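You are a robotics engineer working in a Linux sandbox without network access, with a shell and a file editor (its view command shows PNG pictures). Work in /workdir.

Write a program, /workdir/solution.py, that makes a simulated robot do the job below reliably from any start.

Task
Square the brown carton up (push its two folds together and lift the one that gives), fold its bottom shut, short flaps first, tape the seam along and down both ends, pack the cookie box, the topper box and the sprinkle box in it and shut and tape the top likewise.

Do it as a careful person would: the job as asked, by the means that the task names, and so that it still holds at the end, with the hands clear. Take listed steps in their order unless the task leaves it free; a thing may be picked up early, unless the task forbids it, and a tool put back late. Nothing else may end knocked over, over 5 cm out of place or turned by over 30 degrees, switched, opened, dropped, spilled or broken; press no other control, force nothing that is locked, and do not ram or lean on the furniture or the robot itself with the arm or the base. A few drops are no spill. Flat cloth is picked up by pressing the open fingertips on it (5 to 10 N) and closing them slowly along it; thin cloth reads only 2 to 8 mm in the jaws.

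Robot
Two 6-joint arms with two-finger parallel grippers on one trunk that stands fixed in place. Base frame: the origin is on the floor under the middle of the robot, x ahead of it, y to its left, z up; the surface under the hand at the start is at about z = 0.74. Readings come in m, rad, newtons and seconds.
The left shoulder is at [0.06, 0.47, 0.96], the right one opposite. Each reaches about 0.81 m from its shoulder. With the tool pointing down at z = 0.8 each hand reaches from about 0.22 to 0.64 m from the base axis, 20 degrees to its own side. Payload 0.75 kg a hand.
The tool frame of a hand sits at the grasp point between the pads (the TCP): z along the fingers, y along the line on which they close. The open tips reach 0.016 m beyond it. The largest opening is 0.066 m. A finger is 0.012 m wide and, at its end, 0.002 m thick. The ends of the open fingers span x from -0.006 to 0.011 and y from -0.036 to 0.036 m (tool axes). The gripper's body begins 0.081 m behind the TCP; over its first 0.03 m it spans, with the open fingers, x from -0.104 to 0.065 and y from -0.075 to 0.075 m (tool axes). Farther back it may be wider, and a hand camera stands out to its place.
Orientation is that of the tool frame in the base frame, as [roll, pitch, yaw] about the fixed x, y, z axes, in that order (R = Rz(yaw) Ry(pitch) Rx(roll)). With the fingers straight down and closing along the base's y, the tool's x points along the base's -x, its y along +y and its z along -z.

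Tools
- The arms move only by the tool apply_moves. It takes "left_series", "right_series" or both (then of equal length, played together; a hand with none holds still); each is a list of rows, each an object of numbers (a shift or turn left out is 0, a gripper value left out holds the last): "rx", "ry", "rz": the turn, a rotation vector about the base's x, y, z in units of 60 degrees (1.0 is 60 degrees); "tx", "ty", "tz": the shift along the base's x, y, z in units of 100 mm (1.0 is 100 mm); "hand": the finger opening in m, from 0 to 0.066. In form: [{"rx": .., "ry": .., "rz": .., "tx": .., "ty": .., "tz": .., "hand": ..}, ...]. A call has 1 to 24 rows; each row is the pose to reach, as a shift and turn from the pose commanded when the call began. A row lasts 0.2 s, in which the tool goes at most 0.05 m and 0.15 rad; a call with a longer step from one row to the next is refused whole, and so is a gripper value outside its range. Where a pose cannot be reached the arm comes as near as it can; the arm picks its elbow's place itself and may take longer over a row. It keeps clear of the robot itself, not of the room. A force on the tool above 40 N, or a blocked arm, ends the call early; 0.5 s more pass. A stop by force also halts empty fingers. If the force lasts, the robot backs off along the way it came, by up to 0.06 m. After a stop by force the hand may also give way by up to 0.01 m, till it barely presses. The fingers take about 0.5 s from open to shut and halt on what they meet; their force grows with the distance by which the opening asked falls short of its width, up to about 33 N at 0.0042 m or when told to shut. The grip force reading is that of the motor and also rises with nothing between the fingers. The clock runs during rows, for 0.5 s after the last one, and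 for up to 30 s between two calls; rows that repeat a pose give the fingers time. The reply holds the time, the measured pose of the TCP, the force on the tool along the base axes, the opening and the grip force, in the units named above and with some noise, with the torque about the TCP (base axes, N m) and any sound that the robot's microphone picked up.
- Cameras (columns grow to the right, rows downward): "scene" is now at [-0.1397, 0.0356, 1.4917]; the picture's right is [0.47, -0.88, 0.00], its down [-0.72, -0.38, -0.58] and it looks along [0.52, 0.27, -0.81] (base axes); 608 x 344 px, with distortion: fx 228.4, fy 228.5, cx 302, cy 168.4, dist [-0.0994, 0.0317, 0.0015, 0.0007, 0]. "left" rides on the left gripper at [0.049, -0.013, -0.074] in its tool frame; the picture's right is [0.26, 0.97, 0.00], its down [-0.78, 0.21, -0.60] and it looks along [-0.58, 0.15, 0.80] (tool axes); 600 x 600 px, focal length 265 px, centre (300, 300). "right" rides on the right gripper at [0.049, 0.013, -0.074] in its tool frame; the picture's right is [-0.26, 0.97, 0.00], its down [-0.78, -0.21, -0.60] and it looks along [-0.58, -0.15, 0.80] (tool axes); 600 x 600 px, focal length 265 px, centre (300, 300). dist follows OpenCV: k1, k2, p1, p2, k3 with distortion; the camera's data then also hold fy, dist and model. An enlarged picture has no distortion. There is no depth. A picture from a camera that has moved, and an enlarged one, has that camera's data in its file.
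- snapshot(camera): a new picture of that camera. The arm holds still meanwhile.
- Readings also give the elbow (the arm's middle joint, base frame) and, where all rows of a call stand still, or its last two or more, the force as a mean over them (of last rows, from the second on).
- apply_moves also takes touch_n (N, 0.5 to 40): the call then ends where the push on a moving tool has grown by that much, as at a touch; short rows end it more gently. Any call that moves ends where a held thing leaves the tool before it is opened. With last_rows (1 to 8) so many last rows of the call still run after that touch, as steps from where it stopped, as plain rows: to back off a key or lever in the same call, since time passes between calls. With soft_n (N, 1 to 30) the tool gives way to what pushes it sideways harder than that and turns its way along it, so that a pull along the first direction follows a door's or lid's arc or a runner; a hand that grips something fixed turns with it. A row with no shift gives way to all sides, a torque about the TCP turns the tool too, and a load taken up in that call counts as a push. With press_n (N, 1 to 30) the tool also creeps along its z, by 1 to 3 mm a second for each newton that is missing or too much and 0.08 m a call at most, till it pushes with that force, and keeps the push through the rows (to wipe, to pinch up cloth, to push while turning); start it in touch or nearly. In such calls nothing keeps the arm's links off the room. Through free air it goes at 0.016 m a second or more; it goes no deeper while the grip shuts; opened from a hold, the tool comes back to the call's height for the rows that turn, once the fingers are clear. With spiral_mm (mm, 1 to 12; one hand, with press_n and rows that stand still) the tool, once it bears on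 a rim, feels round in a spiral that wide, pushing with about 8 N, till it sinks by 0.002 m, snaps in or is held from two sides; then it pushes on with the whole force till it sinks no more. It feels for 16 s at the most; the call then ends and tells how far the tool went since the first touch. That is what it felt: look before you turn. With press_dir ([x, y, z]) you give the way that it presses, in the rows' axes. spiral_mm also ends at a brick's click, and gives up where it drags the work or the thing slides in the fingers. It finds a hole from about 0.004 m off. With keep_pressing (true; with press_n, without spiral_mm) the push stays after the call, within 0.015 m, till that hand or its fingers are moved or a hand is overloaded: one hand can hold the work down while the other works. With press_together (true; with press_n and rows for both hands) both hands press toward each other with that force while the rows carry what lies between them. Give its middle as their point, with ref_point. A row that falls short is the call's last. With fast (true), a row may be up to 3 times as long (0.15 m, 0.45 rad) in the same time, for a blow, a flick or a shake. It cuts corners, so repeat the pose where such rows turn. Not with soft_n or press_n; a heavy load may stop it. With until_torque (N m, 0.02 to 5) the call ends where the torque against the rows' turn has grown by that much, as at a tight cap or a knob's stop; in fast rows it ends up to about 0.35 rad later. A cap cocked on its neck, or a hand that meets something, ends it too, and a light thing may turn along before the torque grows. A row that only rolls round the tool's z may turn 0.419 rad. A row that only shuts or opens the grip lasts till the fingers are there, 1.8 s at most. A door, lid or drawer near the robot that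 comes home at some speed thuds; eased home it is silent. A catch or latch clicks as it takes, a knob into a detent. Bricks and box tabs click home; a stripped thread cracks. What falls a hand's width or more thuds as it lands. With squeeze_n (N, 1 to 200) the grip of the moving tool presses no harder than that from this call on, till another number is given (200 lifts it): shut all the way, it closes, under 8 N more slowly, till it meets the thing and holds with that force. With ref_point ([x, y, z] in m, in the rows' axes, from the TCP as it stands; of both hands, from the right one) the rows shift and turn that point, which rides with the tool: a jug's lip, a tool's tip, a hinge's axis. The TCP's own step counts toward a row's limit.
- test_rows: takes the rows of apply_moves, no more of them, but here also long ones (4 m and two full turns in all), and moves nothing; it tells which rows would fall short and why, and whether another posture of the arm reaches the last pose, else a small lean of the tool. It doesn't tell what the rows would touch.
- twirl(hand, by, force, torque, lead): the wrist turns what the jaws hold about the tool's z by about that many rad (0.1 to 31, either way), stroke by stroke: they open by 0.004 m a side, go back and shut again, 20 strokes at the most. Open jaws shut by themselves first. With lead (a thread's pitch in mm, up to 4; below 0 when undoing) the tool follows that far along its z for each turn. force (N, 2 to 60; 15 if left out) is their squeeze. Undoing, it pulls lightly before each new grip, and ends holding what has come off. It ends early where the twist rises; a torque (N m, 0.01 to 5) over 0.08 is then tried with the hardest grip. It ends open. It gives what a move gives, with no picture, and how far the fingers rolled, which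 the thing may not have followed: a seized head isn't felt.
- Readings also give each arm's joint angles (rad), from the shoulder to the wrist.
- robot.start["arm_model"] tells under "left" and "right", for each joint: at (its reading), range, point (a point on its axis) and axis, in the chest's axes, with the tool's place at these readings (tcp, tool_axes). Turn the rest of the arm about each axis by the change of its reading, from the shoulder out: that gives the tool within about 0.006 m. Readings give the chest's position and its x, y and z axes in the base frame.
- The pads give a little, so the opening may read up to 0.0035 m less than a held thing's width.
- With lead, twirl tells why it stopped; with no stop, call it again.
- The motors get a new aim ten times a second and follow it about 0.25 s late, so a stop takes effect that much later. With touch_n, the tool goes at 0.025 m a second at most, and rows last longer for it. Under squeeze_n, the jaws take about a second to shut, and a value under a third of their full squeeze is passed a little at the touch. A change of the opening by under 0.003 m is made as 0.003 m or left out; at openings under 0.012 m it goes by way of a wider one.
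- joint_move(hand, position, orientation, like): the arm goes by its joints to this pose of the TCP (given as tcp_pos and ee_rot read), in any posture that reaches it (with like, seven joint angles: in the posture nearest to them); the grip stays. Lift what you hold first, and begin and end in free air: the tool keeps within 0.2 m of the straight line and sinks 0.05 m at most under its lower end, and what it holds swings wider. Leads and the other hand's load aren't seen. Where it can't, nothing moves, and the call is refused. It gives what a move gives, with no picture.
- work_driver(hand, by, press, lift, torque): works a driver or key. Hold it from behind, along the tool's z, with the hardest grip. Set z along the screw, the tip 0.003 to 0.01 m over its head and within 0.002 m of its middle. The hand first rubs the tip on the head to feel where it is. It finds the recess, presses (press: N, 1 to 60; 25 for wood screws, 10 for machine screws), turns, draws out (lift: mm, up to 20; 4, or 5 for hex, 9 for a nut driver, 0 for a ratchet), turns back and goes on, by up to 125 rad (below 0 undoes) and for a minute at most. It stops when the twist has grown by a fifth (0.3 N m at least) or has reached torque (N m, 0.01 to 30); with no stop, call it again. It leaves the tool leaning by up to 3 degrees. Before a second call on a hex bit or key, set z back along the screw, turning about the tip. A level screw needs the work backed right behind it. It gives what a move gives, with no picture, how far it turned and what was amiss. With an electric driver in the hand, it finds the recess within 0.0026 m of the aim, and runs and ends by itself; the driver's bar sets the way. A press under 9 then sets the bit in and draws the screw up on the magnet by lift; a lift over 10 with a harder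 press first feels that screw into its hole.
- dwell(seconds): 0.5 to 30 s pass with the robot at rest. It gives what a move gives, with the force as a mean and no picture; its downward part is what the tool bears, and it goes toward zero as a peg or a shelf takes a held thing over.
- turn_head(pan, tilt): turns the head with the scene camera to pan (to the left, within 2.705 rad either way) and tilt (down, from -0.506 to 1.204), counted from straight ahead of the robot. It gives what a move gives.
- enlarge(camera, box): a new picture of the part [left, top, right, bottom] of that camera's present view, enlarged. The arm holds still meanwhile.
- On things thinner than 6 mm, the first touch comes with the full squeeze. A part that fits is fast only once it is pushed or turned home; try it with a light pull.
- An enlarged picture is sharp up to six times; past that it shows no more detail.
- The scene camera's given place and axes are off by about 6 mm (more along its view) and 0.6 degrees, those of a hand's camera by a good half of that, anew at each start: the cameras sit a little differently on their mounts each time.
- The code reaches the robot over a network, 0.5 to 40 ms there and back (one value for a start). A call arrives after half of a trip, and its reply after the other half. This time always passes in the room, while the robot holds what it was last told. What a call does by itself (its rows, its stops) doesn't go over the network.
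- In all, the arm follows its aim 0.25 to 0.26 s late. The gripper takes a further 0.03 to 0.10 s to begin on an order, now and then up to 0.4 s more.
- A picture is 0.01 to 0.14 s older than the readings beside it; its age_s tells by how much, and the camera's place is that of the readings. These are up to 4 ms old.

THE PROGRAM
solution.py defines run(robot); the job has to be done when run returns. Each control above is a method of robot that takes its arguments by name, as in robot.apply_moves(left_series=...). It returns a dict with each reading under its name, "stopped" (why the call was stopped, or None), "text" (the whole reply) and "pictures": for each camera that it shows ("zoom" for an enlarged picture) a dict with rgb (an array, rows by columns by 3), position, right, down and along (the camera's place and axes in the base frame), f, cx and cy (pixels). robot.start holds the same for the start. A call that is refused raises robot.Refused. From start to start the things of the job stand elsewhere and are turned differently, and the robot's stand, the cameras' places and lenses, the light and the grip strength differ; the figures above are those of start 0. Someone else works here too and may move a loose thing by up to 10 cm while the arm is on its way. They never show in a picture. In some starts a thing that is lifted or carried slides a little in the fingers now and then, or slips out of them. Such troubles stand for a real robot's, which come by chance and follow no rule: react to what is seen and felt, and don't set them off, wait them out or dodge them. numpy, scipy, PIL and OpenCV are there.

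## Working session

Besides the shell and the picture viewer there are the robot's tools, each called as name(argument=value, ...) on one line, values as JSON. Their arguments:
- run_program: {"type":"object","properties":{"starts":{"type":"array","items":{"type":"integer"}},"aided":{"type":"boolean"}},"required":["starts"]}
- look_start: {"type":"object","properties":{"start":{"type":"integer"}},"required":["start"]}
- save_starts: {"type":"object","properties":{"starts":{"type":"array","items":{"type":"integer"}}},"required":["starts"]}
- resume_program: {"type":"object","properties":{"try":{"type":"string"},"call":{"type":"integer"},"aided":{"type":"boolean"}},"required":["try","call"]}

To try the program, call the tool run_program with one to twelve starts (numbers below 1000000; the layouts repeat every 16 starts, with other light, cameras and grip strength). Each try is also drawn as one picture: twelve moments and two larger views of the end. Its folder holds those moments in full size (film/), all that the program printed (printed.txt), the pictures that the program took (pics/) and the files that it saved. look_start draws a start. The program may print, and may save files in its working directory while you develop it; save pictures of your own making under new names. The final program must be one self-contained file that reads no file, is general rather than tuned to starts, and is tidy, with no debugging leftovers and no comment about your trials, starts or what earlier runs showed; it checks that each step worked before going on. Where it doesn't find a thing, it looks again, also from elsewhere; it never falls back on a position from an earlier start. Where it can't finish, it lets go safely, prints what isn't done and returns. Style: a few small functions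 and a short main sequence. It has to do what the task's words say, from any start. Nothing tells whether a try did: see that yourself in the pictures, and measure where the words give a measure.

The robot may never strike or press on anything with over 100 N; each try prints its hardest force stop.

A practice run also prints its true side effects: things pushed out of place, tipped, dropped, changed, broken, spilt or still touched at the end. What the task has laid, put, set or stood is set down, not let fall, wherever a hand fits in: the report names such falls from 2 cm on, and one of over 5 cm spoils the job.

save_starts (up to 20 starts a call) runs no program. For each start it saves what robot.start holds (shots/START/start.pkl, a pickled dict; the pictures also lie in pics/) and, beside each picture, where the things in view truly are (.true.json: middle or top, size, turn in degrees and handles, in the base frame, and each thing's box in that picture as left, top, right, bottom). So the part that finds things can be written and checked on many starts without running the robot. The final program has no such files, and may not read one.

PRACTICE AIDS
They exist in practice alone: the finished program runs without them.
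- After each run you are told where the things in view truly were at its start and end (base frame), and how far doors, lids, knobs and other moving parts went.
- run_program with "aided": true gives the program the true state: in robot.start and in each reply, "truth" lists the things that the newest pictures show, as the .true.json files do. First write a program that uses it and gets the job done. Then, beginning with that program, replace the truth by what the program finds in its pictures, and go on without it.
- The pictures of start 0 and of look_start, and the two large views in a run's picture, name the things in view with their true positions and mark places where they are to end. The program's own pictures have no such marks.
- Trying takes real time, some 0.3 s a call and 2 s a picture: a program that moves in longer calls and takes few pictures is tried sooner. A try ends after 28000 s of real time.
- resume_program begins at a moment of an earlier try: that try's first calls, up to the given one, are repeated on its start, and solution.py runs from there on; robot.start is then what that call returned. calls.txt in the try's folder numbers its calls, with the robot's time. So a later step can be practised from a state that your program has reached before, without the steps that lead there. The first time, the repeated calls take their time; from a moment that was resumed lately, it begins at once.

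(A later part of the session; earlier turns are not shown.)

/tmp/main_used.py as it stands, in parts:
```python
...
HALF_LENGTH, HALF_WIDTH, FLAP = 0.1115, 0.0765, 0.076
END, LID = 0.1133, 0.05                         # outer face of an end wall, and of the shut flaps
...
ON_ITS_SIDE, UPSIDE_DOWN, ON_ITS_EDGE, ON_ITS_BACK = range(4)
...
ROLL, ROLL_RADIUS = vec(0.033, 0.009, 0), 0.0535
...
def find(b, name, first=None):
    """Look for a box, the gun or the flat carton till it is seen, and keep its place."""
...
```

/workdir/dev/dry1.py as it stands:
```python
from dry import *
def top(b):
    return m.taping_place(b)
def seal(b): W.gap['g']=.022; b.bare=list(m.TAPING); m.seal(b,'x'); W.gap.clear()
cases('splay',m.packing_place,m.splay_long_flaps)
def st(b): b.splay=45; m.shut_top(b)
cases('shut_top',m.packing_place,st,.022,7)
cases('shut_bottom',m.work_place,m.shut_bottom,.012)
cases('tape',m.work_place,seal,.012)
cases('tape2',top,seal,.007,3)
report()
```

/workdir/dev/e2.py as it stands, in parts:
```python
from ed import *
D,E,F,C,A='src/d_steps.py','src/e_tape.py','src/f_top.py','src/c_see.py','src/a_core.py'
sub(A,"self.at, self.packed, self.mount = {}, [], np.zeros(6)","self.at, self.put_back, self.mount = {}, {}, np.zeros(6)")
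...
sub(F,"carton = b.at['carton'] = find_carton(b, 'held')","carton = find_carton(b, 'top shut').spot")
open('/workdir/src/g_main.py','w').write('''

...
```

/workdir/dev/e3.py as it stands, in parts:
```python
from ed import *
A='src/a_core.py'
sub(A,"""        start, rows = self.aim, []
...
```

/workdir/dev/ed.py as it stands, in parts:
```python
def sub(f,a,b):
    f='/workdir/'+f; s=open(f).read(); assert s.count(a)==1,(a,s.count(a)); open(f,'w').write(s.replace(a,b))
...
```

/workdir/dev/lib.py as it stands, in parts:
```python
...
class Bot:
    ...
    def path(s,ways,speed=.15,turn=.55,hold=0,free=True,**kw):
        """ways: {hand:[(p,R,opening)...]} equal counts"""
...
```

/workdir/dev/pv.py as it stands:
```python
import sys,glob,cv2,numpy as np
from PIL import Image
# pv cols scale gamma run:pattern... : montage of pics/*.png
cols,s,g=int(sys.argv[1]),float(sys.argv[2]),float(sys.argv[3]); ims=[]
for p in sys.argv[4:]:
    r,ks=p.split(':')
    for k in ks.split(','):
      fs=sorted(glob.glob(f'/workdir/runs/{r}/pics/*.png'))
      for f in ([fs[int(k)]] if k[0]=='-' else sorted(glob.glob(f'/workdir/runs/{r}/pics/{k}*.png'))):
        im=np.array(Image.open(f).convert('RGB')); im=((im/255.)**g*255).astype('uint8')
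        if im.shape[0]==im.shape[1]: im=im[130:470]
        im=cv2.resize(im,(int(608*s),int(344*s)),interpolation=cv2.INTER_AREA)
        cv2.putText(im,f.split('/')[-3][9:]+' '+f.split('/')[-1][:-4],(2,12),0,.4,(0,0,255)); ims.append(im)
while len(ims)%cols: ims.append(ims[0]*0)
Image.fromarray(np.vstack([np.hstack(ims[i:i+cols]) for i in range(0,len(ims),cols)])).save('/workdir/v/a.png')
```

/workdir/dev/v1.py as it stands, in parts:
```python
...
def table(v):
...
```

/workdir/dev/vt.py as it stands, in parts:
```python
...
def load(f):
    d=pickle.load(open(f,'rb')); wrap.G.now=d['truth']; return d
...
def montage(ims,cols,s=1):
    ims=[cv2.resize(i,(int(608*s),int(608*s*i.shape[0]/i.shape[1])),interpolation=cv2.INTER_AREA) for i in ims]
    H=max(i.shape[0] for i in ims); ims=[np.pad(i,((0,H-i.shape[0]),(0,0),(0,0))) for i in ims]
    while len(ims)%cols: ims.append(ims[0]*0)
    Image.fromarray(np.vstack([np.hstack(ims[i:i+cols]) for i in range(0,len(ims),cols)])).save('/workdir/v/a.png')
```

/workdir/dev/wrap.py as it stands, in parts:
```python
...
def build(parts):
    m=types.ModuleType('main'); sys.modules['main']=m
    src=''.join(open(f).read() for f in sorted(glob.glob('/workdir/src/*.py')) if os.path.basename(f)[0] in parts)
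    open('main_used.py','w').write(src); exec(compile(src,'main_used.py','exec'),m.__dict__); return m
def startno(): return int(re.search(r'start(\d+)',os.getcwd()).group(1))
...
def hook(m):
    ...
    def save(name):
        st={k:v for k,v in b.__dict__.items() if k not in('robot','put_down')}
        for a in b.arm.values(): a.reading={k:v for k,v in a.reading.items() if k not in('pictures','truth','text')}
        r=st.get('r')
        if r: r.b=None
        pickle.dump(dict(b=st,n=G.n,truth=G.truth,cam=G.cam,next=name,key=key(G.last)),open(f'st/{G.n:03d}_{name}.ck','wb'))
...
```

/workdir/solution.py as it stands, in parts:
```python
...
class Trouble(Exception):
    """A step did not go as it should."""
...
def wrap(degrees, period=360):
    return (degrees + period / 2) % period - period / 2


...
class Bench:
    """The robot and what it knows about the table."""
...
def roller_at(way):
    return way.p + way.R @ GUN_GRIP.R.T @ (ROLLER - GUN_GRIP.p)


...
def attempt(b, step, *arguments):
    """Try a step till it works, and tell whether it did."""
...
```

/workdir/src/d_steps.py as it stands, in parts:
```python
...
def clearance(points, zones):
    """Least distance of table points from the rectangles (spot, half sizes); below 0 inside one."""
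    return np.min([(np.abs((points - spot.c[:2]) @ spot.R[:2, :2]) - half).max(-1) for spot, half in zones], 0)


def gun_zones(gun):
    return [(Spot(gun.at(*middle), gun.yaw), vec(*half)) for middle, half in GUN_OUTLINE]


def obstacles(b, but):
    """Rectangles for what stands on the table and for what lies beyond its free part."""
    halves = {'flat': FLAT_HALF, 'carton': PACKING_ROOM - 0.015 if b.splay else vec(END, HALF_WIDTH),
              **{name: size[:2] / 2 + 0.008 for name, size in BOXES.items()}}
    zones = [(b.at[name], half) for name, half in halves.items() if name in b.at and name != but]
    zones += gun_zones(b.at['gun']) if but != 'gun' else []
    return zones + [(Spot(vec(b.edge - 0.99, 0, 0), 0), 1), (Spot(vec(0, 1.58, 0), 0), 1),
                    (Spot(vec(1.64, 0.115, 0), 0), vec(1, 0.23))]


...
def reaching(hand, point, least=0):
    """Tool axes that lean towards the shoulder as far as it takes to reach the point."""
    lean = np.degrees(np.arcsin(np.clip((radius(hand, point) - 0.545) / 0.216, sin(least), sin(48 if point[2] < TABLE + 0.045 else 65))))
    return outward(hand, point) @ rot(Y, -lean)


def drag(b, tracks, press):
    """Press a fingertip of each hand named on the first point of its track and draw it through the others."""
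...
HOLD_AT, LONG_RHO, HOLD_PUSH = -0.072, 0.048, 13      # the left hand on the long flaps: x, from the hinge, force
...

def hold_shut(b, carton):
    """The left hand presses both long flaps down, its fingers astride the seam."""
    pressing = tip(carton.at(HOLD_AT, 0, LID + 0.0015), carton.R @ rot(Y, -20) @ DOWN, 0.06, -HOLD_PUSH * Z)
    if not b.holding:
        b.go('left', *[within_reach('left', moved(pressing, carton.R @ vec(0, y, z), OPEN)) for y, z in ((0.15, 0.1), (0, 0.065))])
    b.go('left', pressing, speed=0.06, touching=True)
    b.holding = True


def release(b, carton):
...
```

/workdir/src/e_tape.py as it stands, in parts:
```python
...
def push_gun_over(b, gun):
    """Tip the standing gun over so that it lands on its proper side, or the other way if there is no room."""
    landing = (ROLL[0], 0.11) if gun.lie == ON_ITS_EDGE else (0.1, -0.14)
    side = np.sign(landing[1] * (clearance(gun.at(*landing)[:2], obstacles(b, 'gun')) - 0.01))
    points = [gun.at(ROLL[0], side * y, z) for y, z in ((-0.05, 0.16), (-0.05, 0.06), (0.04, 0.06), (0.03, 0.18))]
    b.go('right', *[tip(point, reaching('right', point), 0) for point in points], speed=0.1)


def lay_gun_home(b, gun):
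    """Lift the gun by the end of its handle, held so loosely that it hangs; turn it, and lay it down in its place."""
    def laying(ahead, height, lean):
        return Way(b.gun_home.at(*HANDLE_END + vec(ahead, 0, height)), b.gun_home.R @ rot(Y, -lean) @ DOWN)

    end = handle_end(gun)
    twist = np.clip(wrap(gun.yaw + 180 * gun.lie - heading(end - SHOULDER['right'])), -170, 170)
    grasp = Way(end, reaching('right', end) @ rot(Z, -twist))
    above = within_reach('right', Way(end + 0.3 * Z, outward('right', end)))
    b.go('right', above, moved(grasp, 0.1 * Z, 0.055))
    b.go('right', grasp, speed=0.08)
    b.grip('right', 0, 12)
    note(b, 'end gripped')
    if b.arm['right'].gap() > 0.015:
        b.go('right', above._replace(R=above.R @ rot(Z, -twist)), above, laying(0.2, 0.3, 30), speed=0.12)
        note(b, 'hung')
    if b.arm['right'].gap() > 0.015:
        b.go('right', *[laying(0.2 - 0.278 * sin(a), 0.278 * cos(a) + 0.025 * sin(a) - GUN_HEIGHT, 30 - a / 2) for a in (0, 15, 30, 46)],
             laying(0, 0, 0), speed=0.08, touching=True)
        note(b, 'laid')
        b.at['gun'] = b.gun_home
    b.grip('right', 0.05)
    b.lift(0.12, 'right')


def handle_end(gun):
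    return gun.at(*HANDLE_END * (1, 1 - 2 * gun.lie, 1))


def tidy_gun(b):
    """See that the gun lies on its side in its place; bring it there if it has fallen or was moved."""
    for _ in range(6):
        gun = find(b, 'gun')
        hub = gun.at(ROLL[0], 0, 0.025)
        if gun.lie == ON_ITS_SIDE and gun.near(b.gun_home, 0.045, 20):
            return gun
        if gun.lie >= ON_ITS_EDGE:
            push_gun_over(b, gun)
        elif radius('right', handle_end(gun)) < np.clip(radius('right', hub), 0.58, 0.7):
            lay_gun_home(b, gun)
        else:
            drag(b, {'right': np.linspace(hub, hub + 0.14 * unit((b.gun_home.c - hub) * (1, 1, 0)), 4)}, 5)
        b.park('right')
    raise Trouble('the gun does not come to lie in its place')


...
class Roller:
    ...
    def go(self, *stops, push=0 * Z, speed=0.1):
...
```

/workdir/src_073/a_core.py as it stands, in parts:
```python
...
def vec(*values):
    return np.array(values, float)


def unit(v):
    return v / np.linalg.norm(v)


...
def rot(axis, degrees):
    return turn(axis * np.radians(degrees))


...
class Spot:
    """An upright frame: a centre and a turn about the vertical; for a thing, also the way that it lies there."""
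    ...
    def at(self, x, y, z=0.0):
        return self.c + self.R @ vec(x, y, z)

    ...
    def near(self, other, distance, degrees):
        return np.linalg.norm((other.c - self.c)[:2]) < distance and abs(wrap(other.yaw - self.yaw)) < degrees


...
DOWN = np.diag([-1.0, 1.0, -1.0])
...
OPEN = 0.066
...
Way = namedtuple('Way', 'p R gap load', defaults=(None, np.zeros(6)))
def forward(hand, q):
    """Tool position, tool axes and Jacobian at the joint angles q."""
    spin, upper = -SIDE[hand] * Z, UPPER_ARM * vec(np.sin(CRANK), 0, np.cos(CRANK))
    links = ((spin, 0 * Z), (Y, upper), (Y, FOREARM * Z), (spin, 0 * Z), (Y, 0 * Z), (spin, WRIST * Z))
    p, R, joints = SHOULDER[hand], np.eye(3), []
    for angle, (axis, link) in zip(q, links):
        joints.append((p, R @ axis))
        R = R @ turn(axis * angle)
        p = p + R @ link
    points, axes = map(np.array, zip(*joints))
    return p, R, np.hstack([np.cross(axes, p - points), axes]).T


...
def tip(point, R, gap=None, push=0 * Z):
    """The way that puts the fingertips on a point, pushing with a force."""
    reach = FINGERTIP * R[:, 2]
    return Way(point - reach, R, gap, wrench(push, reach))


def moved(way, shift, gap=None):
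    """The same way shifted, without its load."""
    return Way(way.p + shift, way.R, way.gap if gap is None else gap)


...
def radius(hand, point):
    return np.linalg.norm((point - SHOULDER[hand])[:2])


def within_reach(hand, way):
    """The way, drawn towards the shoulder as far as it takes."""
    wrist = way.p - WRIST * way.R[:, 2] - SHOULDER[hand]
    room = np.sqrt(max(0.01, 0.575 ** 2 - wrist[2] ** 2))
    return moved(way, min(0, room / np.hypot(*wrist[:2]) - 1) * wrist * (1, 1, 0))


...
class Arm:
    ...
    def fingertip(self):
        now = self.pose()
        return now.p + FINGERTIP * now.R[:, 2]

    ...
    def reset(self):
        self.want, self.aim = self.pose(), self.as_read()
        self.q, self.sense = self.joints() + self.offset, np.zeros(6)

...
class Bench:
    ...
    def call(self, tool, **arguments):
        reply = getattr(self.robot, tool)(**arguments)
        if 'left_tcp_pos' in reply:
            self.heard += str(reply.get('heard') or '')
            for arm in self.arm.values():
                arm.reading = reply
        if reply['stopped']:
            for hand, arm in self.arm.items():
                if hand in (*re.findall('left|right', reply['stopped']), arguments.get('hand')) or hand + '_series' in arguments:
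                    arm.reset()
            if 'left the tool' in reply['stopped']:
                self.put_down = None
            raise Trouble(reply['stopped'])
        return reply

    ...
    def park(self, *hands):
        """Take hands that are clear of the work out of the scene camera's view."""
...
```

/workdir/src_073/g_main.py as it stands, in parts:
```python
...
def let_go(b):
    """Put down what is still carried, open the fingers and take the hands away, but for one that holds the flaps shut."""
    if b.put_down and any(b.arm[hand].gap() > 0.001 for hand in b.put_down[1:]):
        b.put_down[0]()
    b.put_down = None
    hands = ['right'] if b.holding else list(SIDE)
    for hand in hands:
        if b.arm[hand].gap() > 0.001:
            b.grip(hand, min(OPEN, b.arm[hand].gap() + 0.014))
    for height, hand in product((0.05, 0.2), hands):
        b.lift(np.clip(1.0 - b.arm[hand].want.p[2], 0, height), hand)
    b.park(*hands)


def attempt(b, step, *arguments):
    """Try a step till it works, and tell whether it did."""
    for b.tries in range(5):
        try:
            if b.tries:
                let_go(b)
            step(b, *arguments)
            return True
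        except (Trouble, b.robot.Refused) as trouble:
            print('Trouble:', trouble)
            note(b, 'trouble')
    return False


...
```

```bash
cd /workdir; cat > dev/fin.py <<'EOF'
import sys,glob,cv2,numpy as np,re
from PIL import Image
# fin run-prefix : for each try, the last tape check of the bottom and of the top (from above, from behind)
rows=[]
for r in sorted(g for a in sys.argv[1:] for g in glob.glob(f'/workdir/runs/{a}*')):
    fs=sorted(glob.glob(r+'/pics/*.png')); n=[int(f.split('/')[-1].split('_')[0]) for f in fs]; k=[f.split('_')[-1][0] for f in fs]
    o=np.argsort(n,kind='stable'); fs,n,k=[fs[i] for i in o],[n[i] for i in o],[k[i] for i in o]
    import json
    cks=[i for i in range(3,len(fs)) if k[i]=='r' and k[i-1]=='z' and k[i-2]=='z' and n[i-1]-n[i-2]<=2 and json.load(open(fs[i][:-3]+'json'))['position'][0]>.44 and abs(json.load(open(fs[i][:-3]+'json'))['position'][1]+.2)<.14 and json.load(open(fs[i][:-3]+'json'))['position'][2]>.93]
    zs=[json.load(open(fs[i][:-3]+'json'))['position'][2] for i in cks]
    bot=[i for i,z in zip(cks,zs) if z>.99]; top=[i for i,z in zip(cks,zs) if z<=.99]; ims=[]
    for L in(bot,top):
        for j in(-1,0):
            if not L: ims.append(np.zeros((170,170,3),'uint8')); continue
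            im=np.array(Image.open(fs[L[-1]+j]).convert('RGB')); im=((im/255.)**.8*255).astype('uint8')
            H,W=im.shape[:2]; im=im[:,W//2-H//2:W//2+H//2] if j else im[180:520,230:570]
            im=cv2.resize(im,(170,170),interpolation=cv2.INTER_AREA)
            if j: cv2.putText(im,r.split('start')[1]+' x%d'%len(L),(2,12),0,.45,(0,0,255))
            ims.append(im)
    rows.append(np.hstack(ims))
if len(rows)%2: rows.append(rows[0]*0)
Image.fromarray(np.vstack([np.hstack(rows[i:i+2]) for i in range(0,len(rows),2)])).save('/workdir/v/a.png')
EOF
cat runs/074_start1006/pics/471_right.json | cut -c1-300; python dev/fin.py 074
cat > /tmp/e.py <<'EOF'
from ed import *
sub('src/a_core.py','''        if reply['stopped']:
            for hand, arm in self.arm.items():
                if hand in (*re.findall('left|right', reply['stopped']), arguments.get('hand')) or hand + '_series' in arguments:
                    arm.reset()
''','''        if reply['stopped']:
            for arm in self.arm.values():       # a stop takes the push off both arms
                arm.reset()
''')
sub('src/d_steps.py','''def obstacles(b, but):
    """Rectangles for what stands on the table and for what lies beyond its free part."""
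''','''def things(b, but):
    """Rectangles for what stands on the table."""
''')
sub('src/d_steps.py','''    zones += gun_zones(b.at['gun']) if but != 'gun' else []
    return zones + [(Spot(vec(b.edge - 0.99, 0, 0), 0), 1), (Spot(vec(0, 1.58, 0), 0), 1),
                    (Spot(vec(1.64, 0.115, 0), 0), vec(1, 0.23))]
''','''    return zones + (gun_zones(b.at['gun']) if but != 'gun' else [])


def obstacles(b, but):
    """Rectangles for the things and for what lies beyond the free part of the table."""
    return things(b, but) + [(Spot(vec(b.edge - 0.99, 0, 0), 0), 1), (Spot(vec(0, 1.58, 0), 0), 1),
                             (Spot(vec(1.64, 0.115, 0), 0), vec(1, 0.23))]
''')
sub('src/d_steps.py','''def hold_shut(b, carton):
    """The left hand presses both long flaps down, its fingers astride the seam."""
    pressing = tip(carton.at(HOLD_AT, 0, LID + 0.0015), carton.R @ rot(Y, -20) @ DOWN, 0.06, -HOLD_PUSH * Z)
    if not b.holding:
        b.go('left', *[within_reach('left', moved(pressing, carton.R @ vec(0, y, z), OPEN)) for y, z in ((0.15, 0.1), (0, 0.065))])
    b.go('left', pressing, speed=0.06, touching=True)
    b.holding = True
''','''def hold_shut(b, carton):
    """The left hand presses both long flaps down, its fingers astride the seam. After trouble it presses on anew."""
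    pressing = tip(carton.at(HOLD_AT, 0, LID + 0.0015), carton.R @ rot(Y, -20) @ DOWN, 0.06, -HOLD_PUSH * Z)
    if not b.holding:
        b.go('left', *[within_reach('left', moved(pressing, carton.R @ vec(0, y, z), OPEN)) for y, z in ((0.15, 0.1), (0, 0.065))])
    anew = [pressing._replace(p=pressing.p + 0.004 * Z)] if b.tries else []
    b.go('left', *anew, pressing, speed=0.06, touching=True)
    b.holding = True
''')
sub('src/e_tape.py','''    for _ in range(6):
        gun = find(b, 'gun')
        hub = gun.at(ROLL[0], 0, 0.025)
        if gun.lie == ON_ITS_SIDE and gun.near(b.gun_home, 0.045, 20):
            return gun
        if gun.lie >= ON_ITS_EDGE:
            push_gun_over(b, gun)
        elif radius('right', handle_end(gun)) < np.clip(radius('right', hub), 0.58, 0.7):
            lay_gun_home(b, gun)
        else:
            drag(b, {'right': np.linspace(hub, hub + 0.14 * unit((b.gun_home.c - hub) * (1, 1, 0)), 4)}, 5)
        b.park('right')
''','''    lift_failed = b.tries in (2, 4)
    for _ in range(7):
        gun = find(b, 'gun')
        if gun.lie == ON_ITS_SIDE and gun.near(b.gun_home, 0.045, 20):
            return gun
        hub, end = gun.at(ROLL[0], 0, 0.025), handle_end(gun)
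        way = b.gun_home.at(ROLL[0], 0, 0.025) - hub
        awkward = clearance(end[:2], things(b, 'gun')) < 0.05 or radius('right', end) > np.clip(radius('right', hub), 0.58, 0.7)
        if gun.lie >= ON_ITS_EDGE:
            push_gun_over(b, gun)
        elif (awkward or lift_failed) and np.linalg.norm(way) > 0.04:
            drag(b, {'right': np.linspace(hub, hub + way * min(1, 0.14 / np.linalg.norm(way)), 4)}, 5)
            lift_failed = False
        else:
            lay_gun_home(b, gun)
            lift_failed = True
        b.park('right')
''')
sub('src/e_tape.py','''    grasp = Way(end, reaching('right', end) @ rot(Z, -twist))
''','''    by_carton = clearance(end[:2], [(b.at['carton'], vec(END, HALF_WIDTH))]) < 0.12
    grasp = Way(end, reaching('right', end, 25 * by_carton) @ rot(Z, -twist))
''')
sub('src/g_main.py','''    """Put down what is still carried, open the fingers and take the hands away, but for one that holds the flaps shut."""
''','''    """Put down what is still carried, open the fingers and take the hands away, but for one that holds the flaps shut."""
    if b.holding:
        carton = b.at['carton']
        hold_shut(b, Spot(carton.c + (b.arm['left'].fingertip() - carton.at(HOLD_AT, 0)) * (1, 1, 0), carton.yaw))
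''')
sub('src/g_main.py',"    for b.tries in range(5):","    for b.tries in (0, 1, 2, 3, 4, 1, 2, 3):")
EOF
cd dev; PYTHONPATH=. python /tmp/e.py; cd ..; python dev/chk.py
```

```text
{"position": [0.544, -0.3088, 0.952], "right": [-0.8897, 0.4565, 0.0005], "down": [0.3801, 0.7402, 0.5546], "along": [0.2528, 0.4937, -0.832], "f": 265.0, "cx": 300.0, "cy": 300.0, "age_s": 0.025}
undefined []
unused ['JOINT_RANGE', 'run'] []
1847 lines
```

View /workdir/v/a.png

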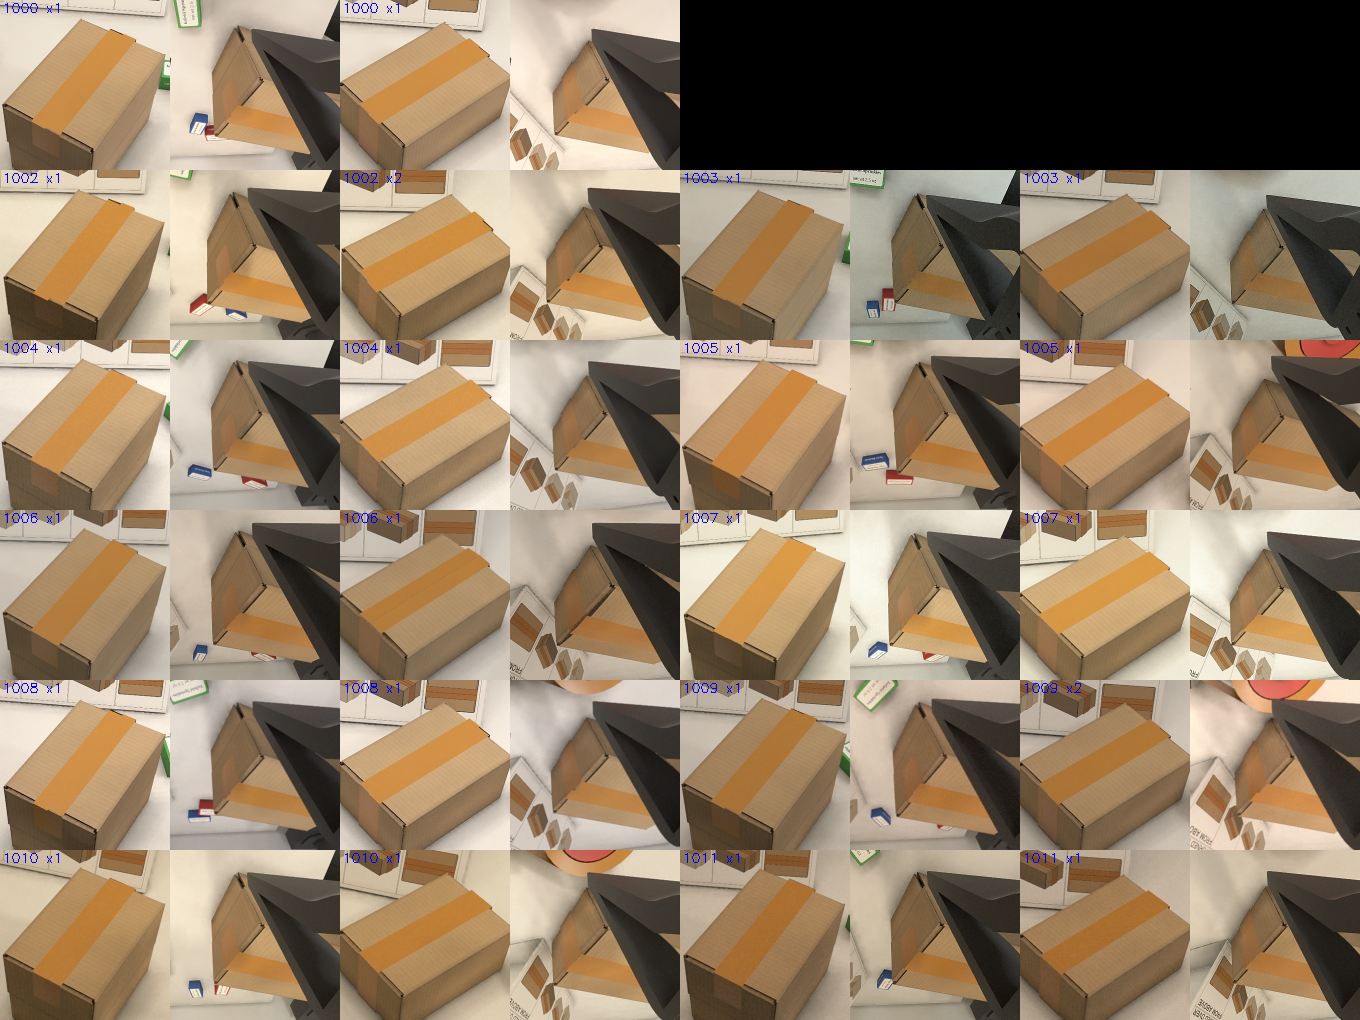

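```bash
cd /workdir; for r in runs/0[5-7][0-9]_*; do [ -f $r/log.txt ] && awk -v r=${r:5} '/^==/{s=$2} /^\[/{t=$3" "$4} /left the tool/&&/!!/{print r, s, "after", t, $2, $6, $7}' $r/log.txt; done; echo; cat runs/06[89]_*/log.txt runs/07[0-3]_*/log.txt | grep "^Trouble" | sed 's/row [0-9]*//; s/at [0-9]* N.*//' | cut -c1-90 | sort | uniq -c | sort -rn
```

```text
061_start26 gun2 after gun gripped: 293 9 (right
062_start34 tape after [-130 5 165 16 (right
062_start35 tape2 after gun gripped: 297 8 (right
066_start29 cookie after gripped: Bt-44 221 5 (left
066_start41 tape2 after [-130 5 359 20 (right
066_start44 cookie after gripped: Bb90 218 5 (left
066_start44 topper after gripped: Bb90 255 6 (left
068_start45 tidy after hung: Bw178 74 20 (right
069_start44 tape2 after trouble: Bb90 355 22 (right
069_start44 tape2 after [-119 10 449 1 (right
069_start47 gun after hung: Bb90 181 18 (right
069_start55 tidy0 after end gripped: 67 15 (right
071_start54 topper after gripped: Bb90 237 4 (left
073_start61 tape2 after reared: Bb90 422 4 (right

     38 Trouble: a hand does not reach its place
      8 Trouble: stopped in  (right hand): the force on the tool passed its limit 
      6 Trouble: the gun does not come to lie in its place
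      6 Trouble: stopped in  (right hand): the held thing left the tool; the commanded pose is now
      6 Trouble: a finger meets the top of the cookie box
      4 Trouble: the gun is nowhere to be seen
      2 Trouble: the carton did not open
      2 Trouble: stopped in  (left hand): the force on the tool passed its limit 
      1 Trouble: stopped in  (left hand): the held thing left the tool; the commanded pose is now 
      1 Trouble: a finger meets the top of the topper box
      1 Trouble: a finger meets the top of the sprinkle box
```

```bash
cd /workdir; grep -l "no longer where" runs/*/log.txt | head; grep -il "someone\|was moved" runs/*/printed.txt runs/*/log.txt | head; ls -d runs/0[67]* | wc -l
```

```text
96
```

```bash
cd /workdir; python - <<'EOF'
import pickle,glob,numpy as np
for r,n0 in(('062_start35',297),('069_start44',355),('069_start44',449),('066_start41',359),('062_start34',165)):
  print(r,n0,end=': ')
  fs=sorted(glob.glob(f'runs/{r}/see/*.pkl')); ns=[int(f.split('/')[-1][:3]) for f in fs]; k=np.searchsorted(ns,n0)
  for f,n in list(zip(fs,ns))[max(0,k-2):k+3]:
        d=pickle.load(open(f,'rb'))['read']; print(n,d['left_ft_force'],d['left_tcp_pos'][2],end=' | ')
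  print()
EOF
grep -n "Trouble\|left the tool" runs/069_start44/log.txt | cut -c1-150; grep -h "stopped\|blocked" runs/0[4-7]*/log.txt | grep '!!' | sed 's/.*!! [0-9]* //; s/row [0-9]*//; s/[0-9]* N//' | cut -c1-100 | sort | uniq -c
```

```text
062_start35 297: 290 [-1.2, -0.4, 14.1] 0.8587 | 294 [-2.0, 0.1, 14.4] 0.8588 | 300 [-1.6, 1.7, 5.1] 0.8621 | 302 [3.9, -6.6, 4.4] 0.8699 | 306 [4.8, -7.0, 3.5] 0.87 | 
069_start44 355: 325 [-3.3, 3.2, 14.4] 0.8609 | 348 [-0.5, 0.4, 0.1] 0.9327 | 362 [2.2, -2.0, 1.3] 1.0348 | 363 [2.2, -2.0, 1.3] 1.0348 | 374 [0.6, 0.3, -0.9] 1.0346 | 
069_start44 449: 415 [2.7, -0.2, 0.5] 1.028 | 429 [0.8, -0.7, -1.2] 1.0331 | 458 [1.1, -1.3, 1.0] 1.0409 | 459 [1.1, -1.3, 1.0] 1.0409 | 461 [1.4, -1.0, 1.3] 1.0392 | 
066_start41 359: 322 [5.2, -5.4, 5.6] 0.8586 | 342 [7.0, -3.6, 0.0] 0.9296 | 366 [3.1, -1.6, 0.5] 1.0387 | 367 [3.1, -1.6, 0.5] 1.0387 | 369 [3.2, -1.1, 2.0] 1.0366 | 
062_start34 165: 129 [1.6, -1.7, 9.0] 0.9303 | 149 [0.6, -1.4, -0.7] 0.998 | 171 [3.3, -0.2, 1.7] 1.0372 | 172 [3.3, -0.2, 1.7] 1.0372 | 174 [1.5, -0.6, 0.0] 1.0347 | 
195:Trouble: a hand does not reach its place
198:  !! 355 stopped in row 22 (right hand): the held thing left the tool; the commanded pose is now the measured one {}
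199:Trouble: stopped in row 22 (right hand): the held thing left the tool; the commanded pose is now the measured one
214:Trouble: a hand does not reach its place
234:  !! 449 stopped in row 1 (right hand): the held thing left the tool; the commanded pose is now the measured one {}
235:Trouble: stopped in row 1 (right hand): the held thing left the tool; the commanded pose is now the measured one
      1 stopped in  (left hand): the arm was blocked (hand on something outside); the commanded pose is now 
      1 stopped in  (left hand): the arm was blocked; the commanded pose is now the measured one {'the left 
      4 stopped in  (left hand): the force on the tool passed its limit at  (the readings are from after the
      4 stopped in  (left hand): the held thing left the tool; the commanded pose is now the measured one {}
      1 stopped in  (right hand): the arm was blocked; the commanded pose is now the measured one {'the left
      1 stopped in  (right hand): the arm was blocked; the commanded pose is now the measured one {}
     16 stopped in  (right hand): the force on the tool passed its limit at  (the readings are from after th
     10 stopped in  (right hand): the held thing left the tool; the commanded pose is now the measured one {
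```

```bash
cd /workdir
cat > dev/sol_main.py <<'EOF'
import sys; sys.path.insert(0,'/workdir/dev')
import wrap,warnings,numpy as np
warnings.filterwarnings('ignore')
STOP='end'
# start: for the bottom and the top, (n-th long move with the gun in hand, share of it)
DROP={64:((2,.5),(3,.5)),65:((3,.7),(2,.8)),66:((2,.9),(-1,.3)),67:((-1,.5),(2,.5)),68:((5,.5),(-1,.7)),69:((-1,.2),(5,.5)),70:((2,.7),(3,.95)),71:((3,.3),(-1,.1))}
NAMES='survey open stand tuck shut tape gun flip upright splay cookie topper sprinkle shut2 slide tape2 gun2'.split()
def run(robot):
    m=wrap.build('abcdefg'); wrap.hook(m); S=dict(plan=None,n=0)
    play=m.Bench.play; back=m.return_gun
    def play2(b,steps,**o):
        line=steps.get('right',[])
        if S['plan'] and b.put_down and b.put_down[1:]==('right',) and len(line)>=8:
            S['n']+=1
            if S['n']==S['plan'][0] or S['plan'][0]<0 and S.get('back'):
                k=max(1,int(len(line)*S['plan'][1])); S['plan']=None; s={h:l[:k] for h,l in steps.items()}; play(b,s,**o)
                w=b.arm['right'].want; print('DROPPED at',np.round(m.roller_at(w),3)); play(b,{'right':[w._replace(gap=.05)]*6+[w._replace(gap=0)]*3})
                b.put_down=None; b.arm['right'].want=m.moved(b.arm['right'].want,0*m.Z); raise m.Trouble('(test) dropped')
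        return play(b,steps,**o)
    def back2(b,c): S['back']=True; back(b,c)
    m.Bench.play=play2; m.return_gun=back2
    def att(n,f,*a):
        def g(b):
            S.update(plan=DROP.get(wrap.startno(),(None,None))[n=='tape2'] if n[:4]=='tape' else None,n=0,back=False)
            if not m.attempt(b,f,*a): b.holding=False; m.attempt(b,m.let_go); raise m.Trouble('gave up')
        return g
    wrap.play(robot,m,[(n,att(n,*s[1:])) for n,s in zip(NAMES,m.JOB)]+[('end',None)],STOP)
EOF
cp dev/sol_main.py solution.py; cd dev; python dry1.py | tail -3 | cut -c1-150
```

```text
('tape2', 'r rail') -0.001 bear (0.216, -0.208, -0.007, 0.007, 0) [0.276 0.219 0.867]
('tape2', 'r railtable') 0.004 bear (0.212, -0.276, 0.007, 0.007, -3) [0.322 0.206 0.848]
('tape2', 'r wrist') 0.008 sighted (0.29, -0.21, 0.007, 0.007, -3) [0.289 0.264 0.93 ]
```

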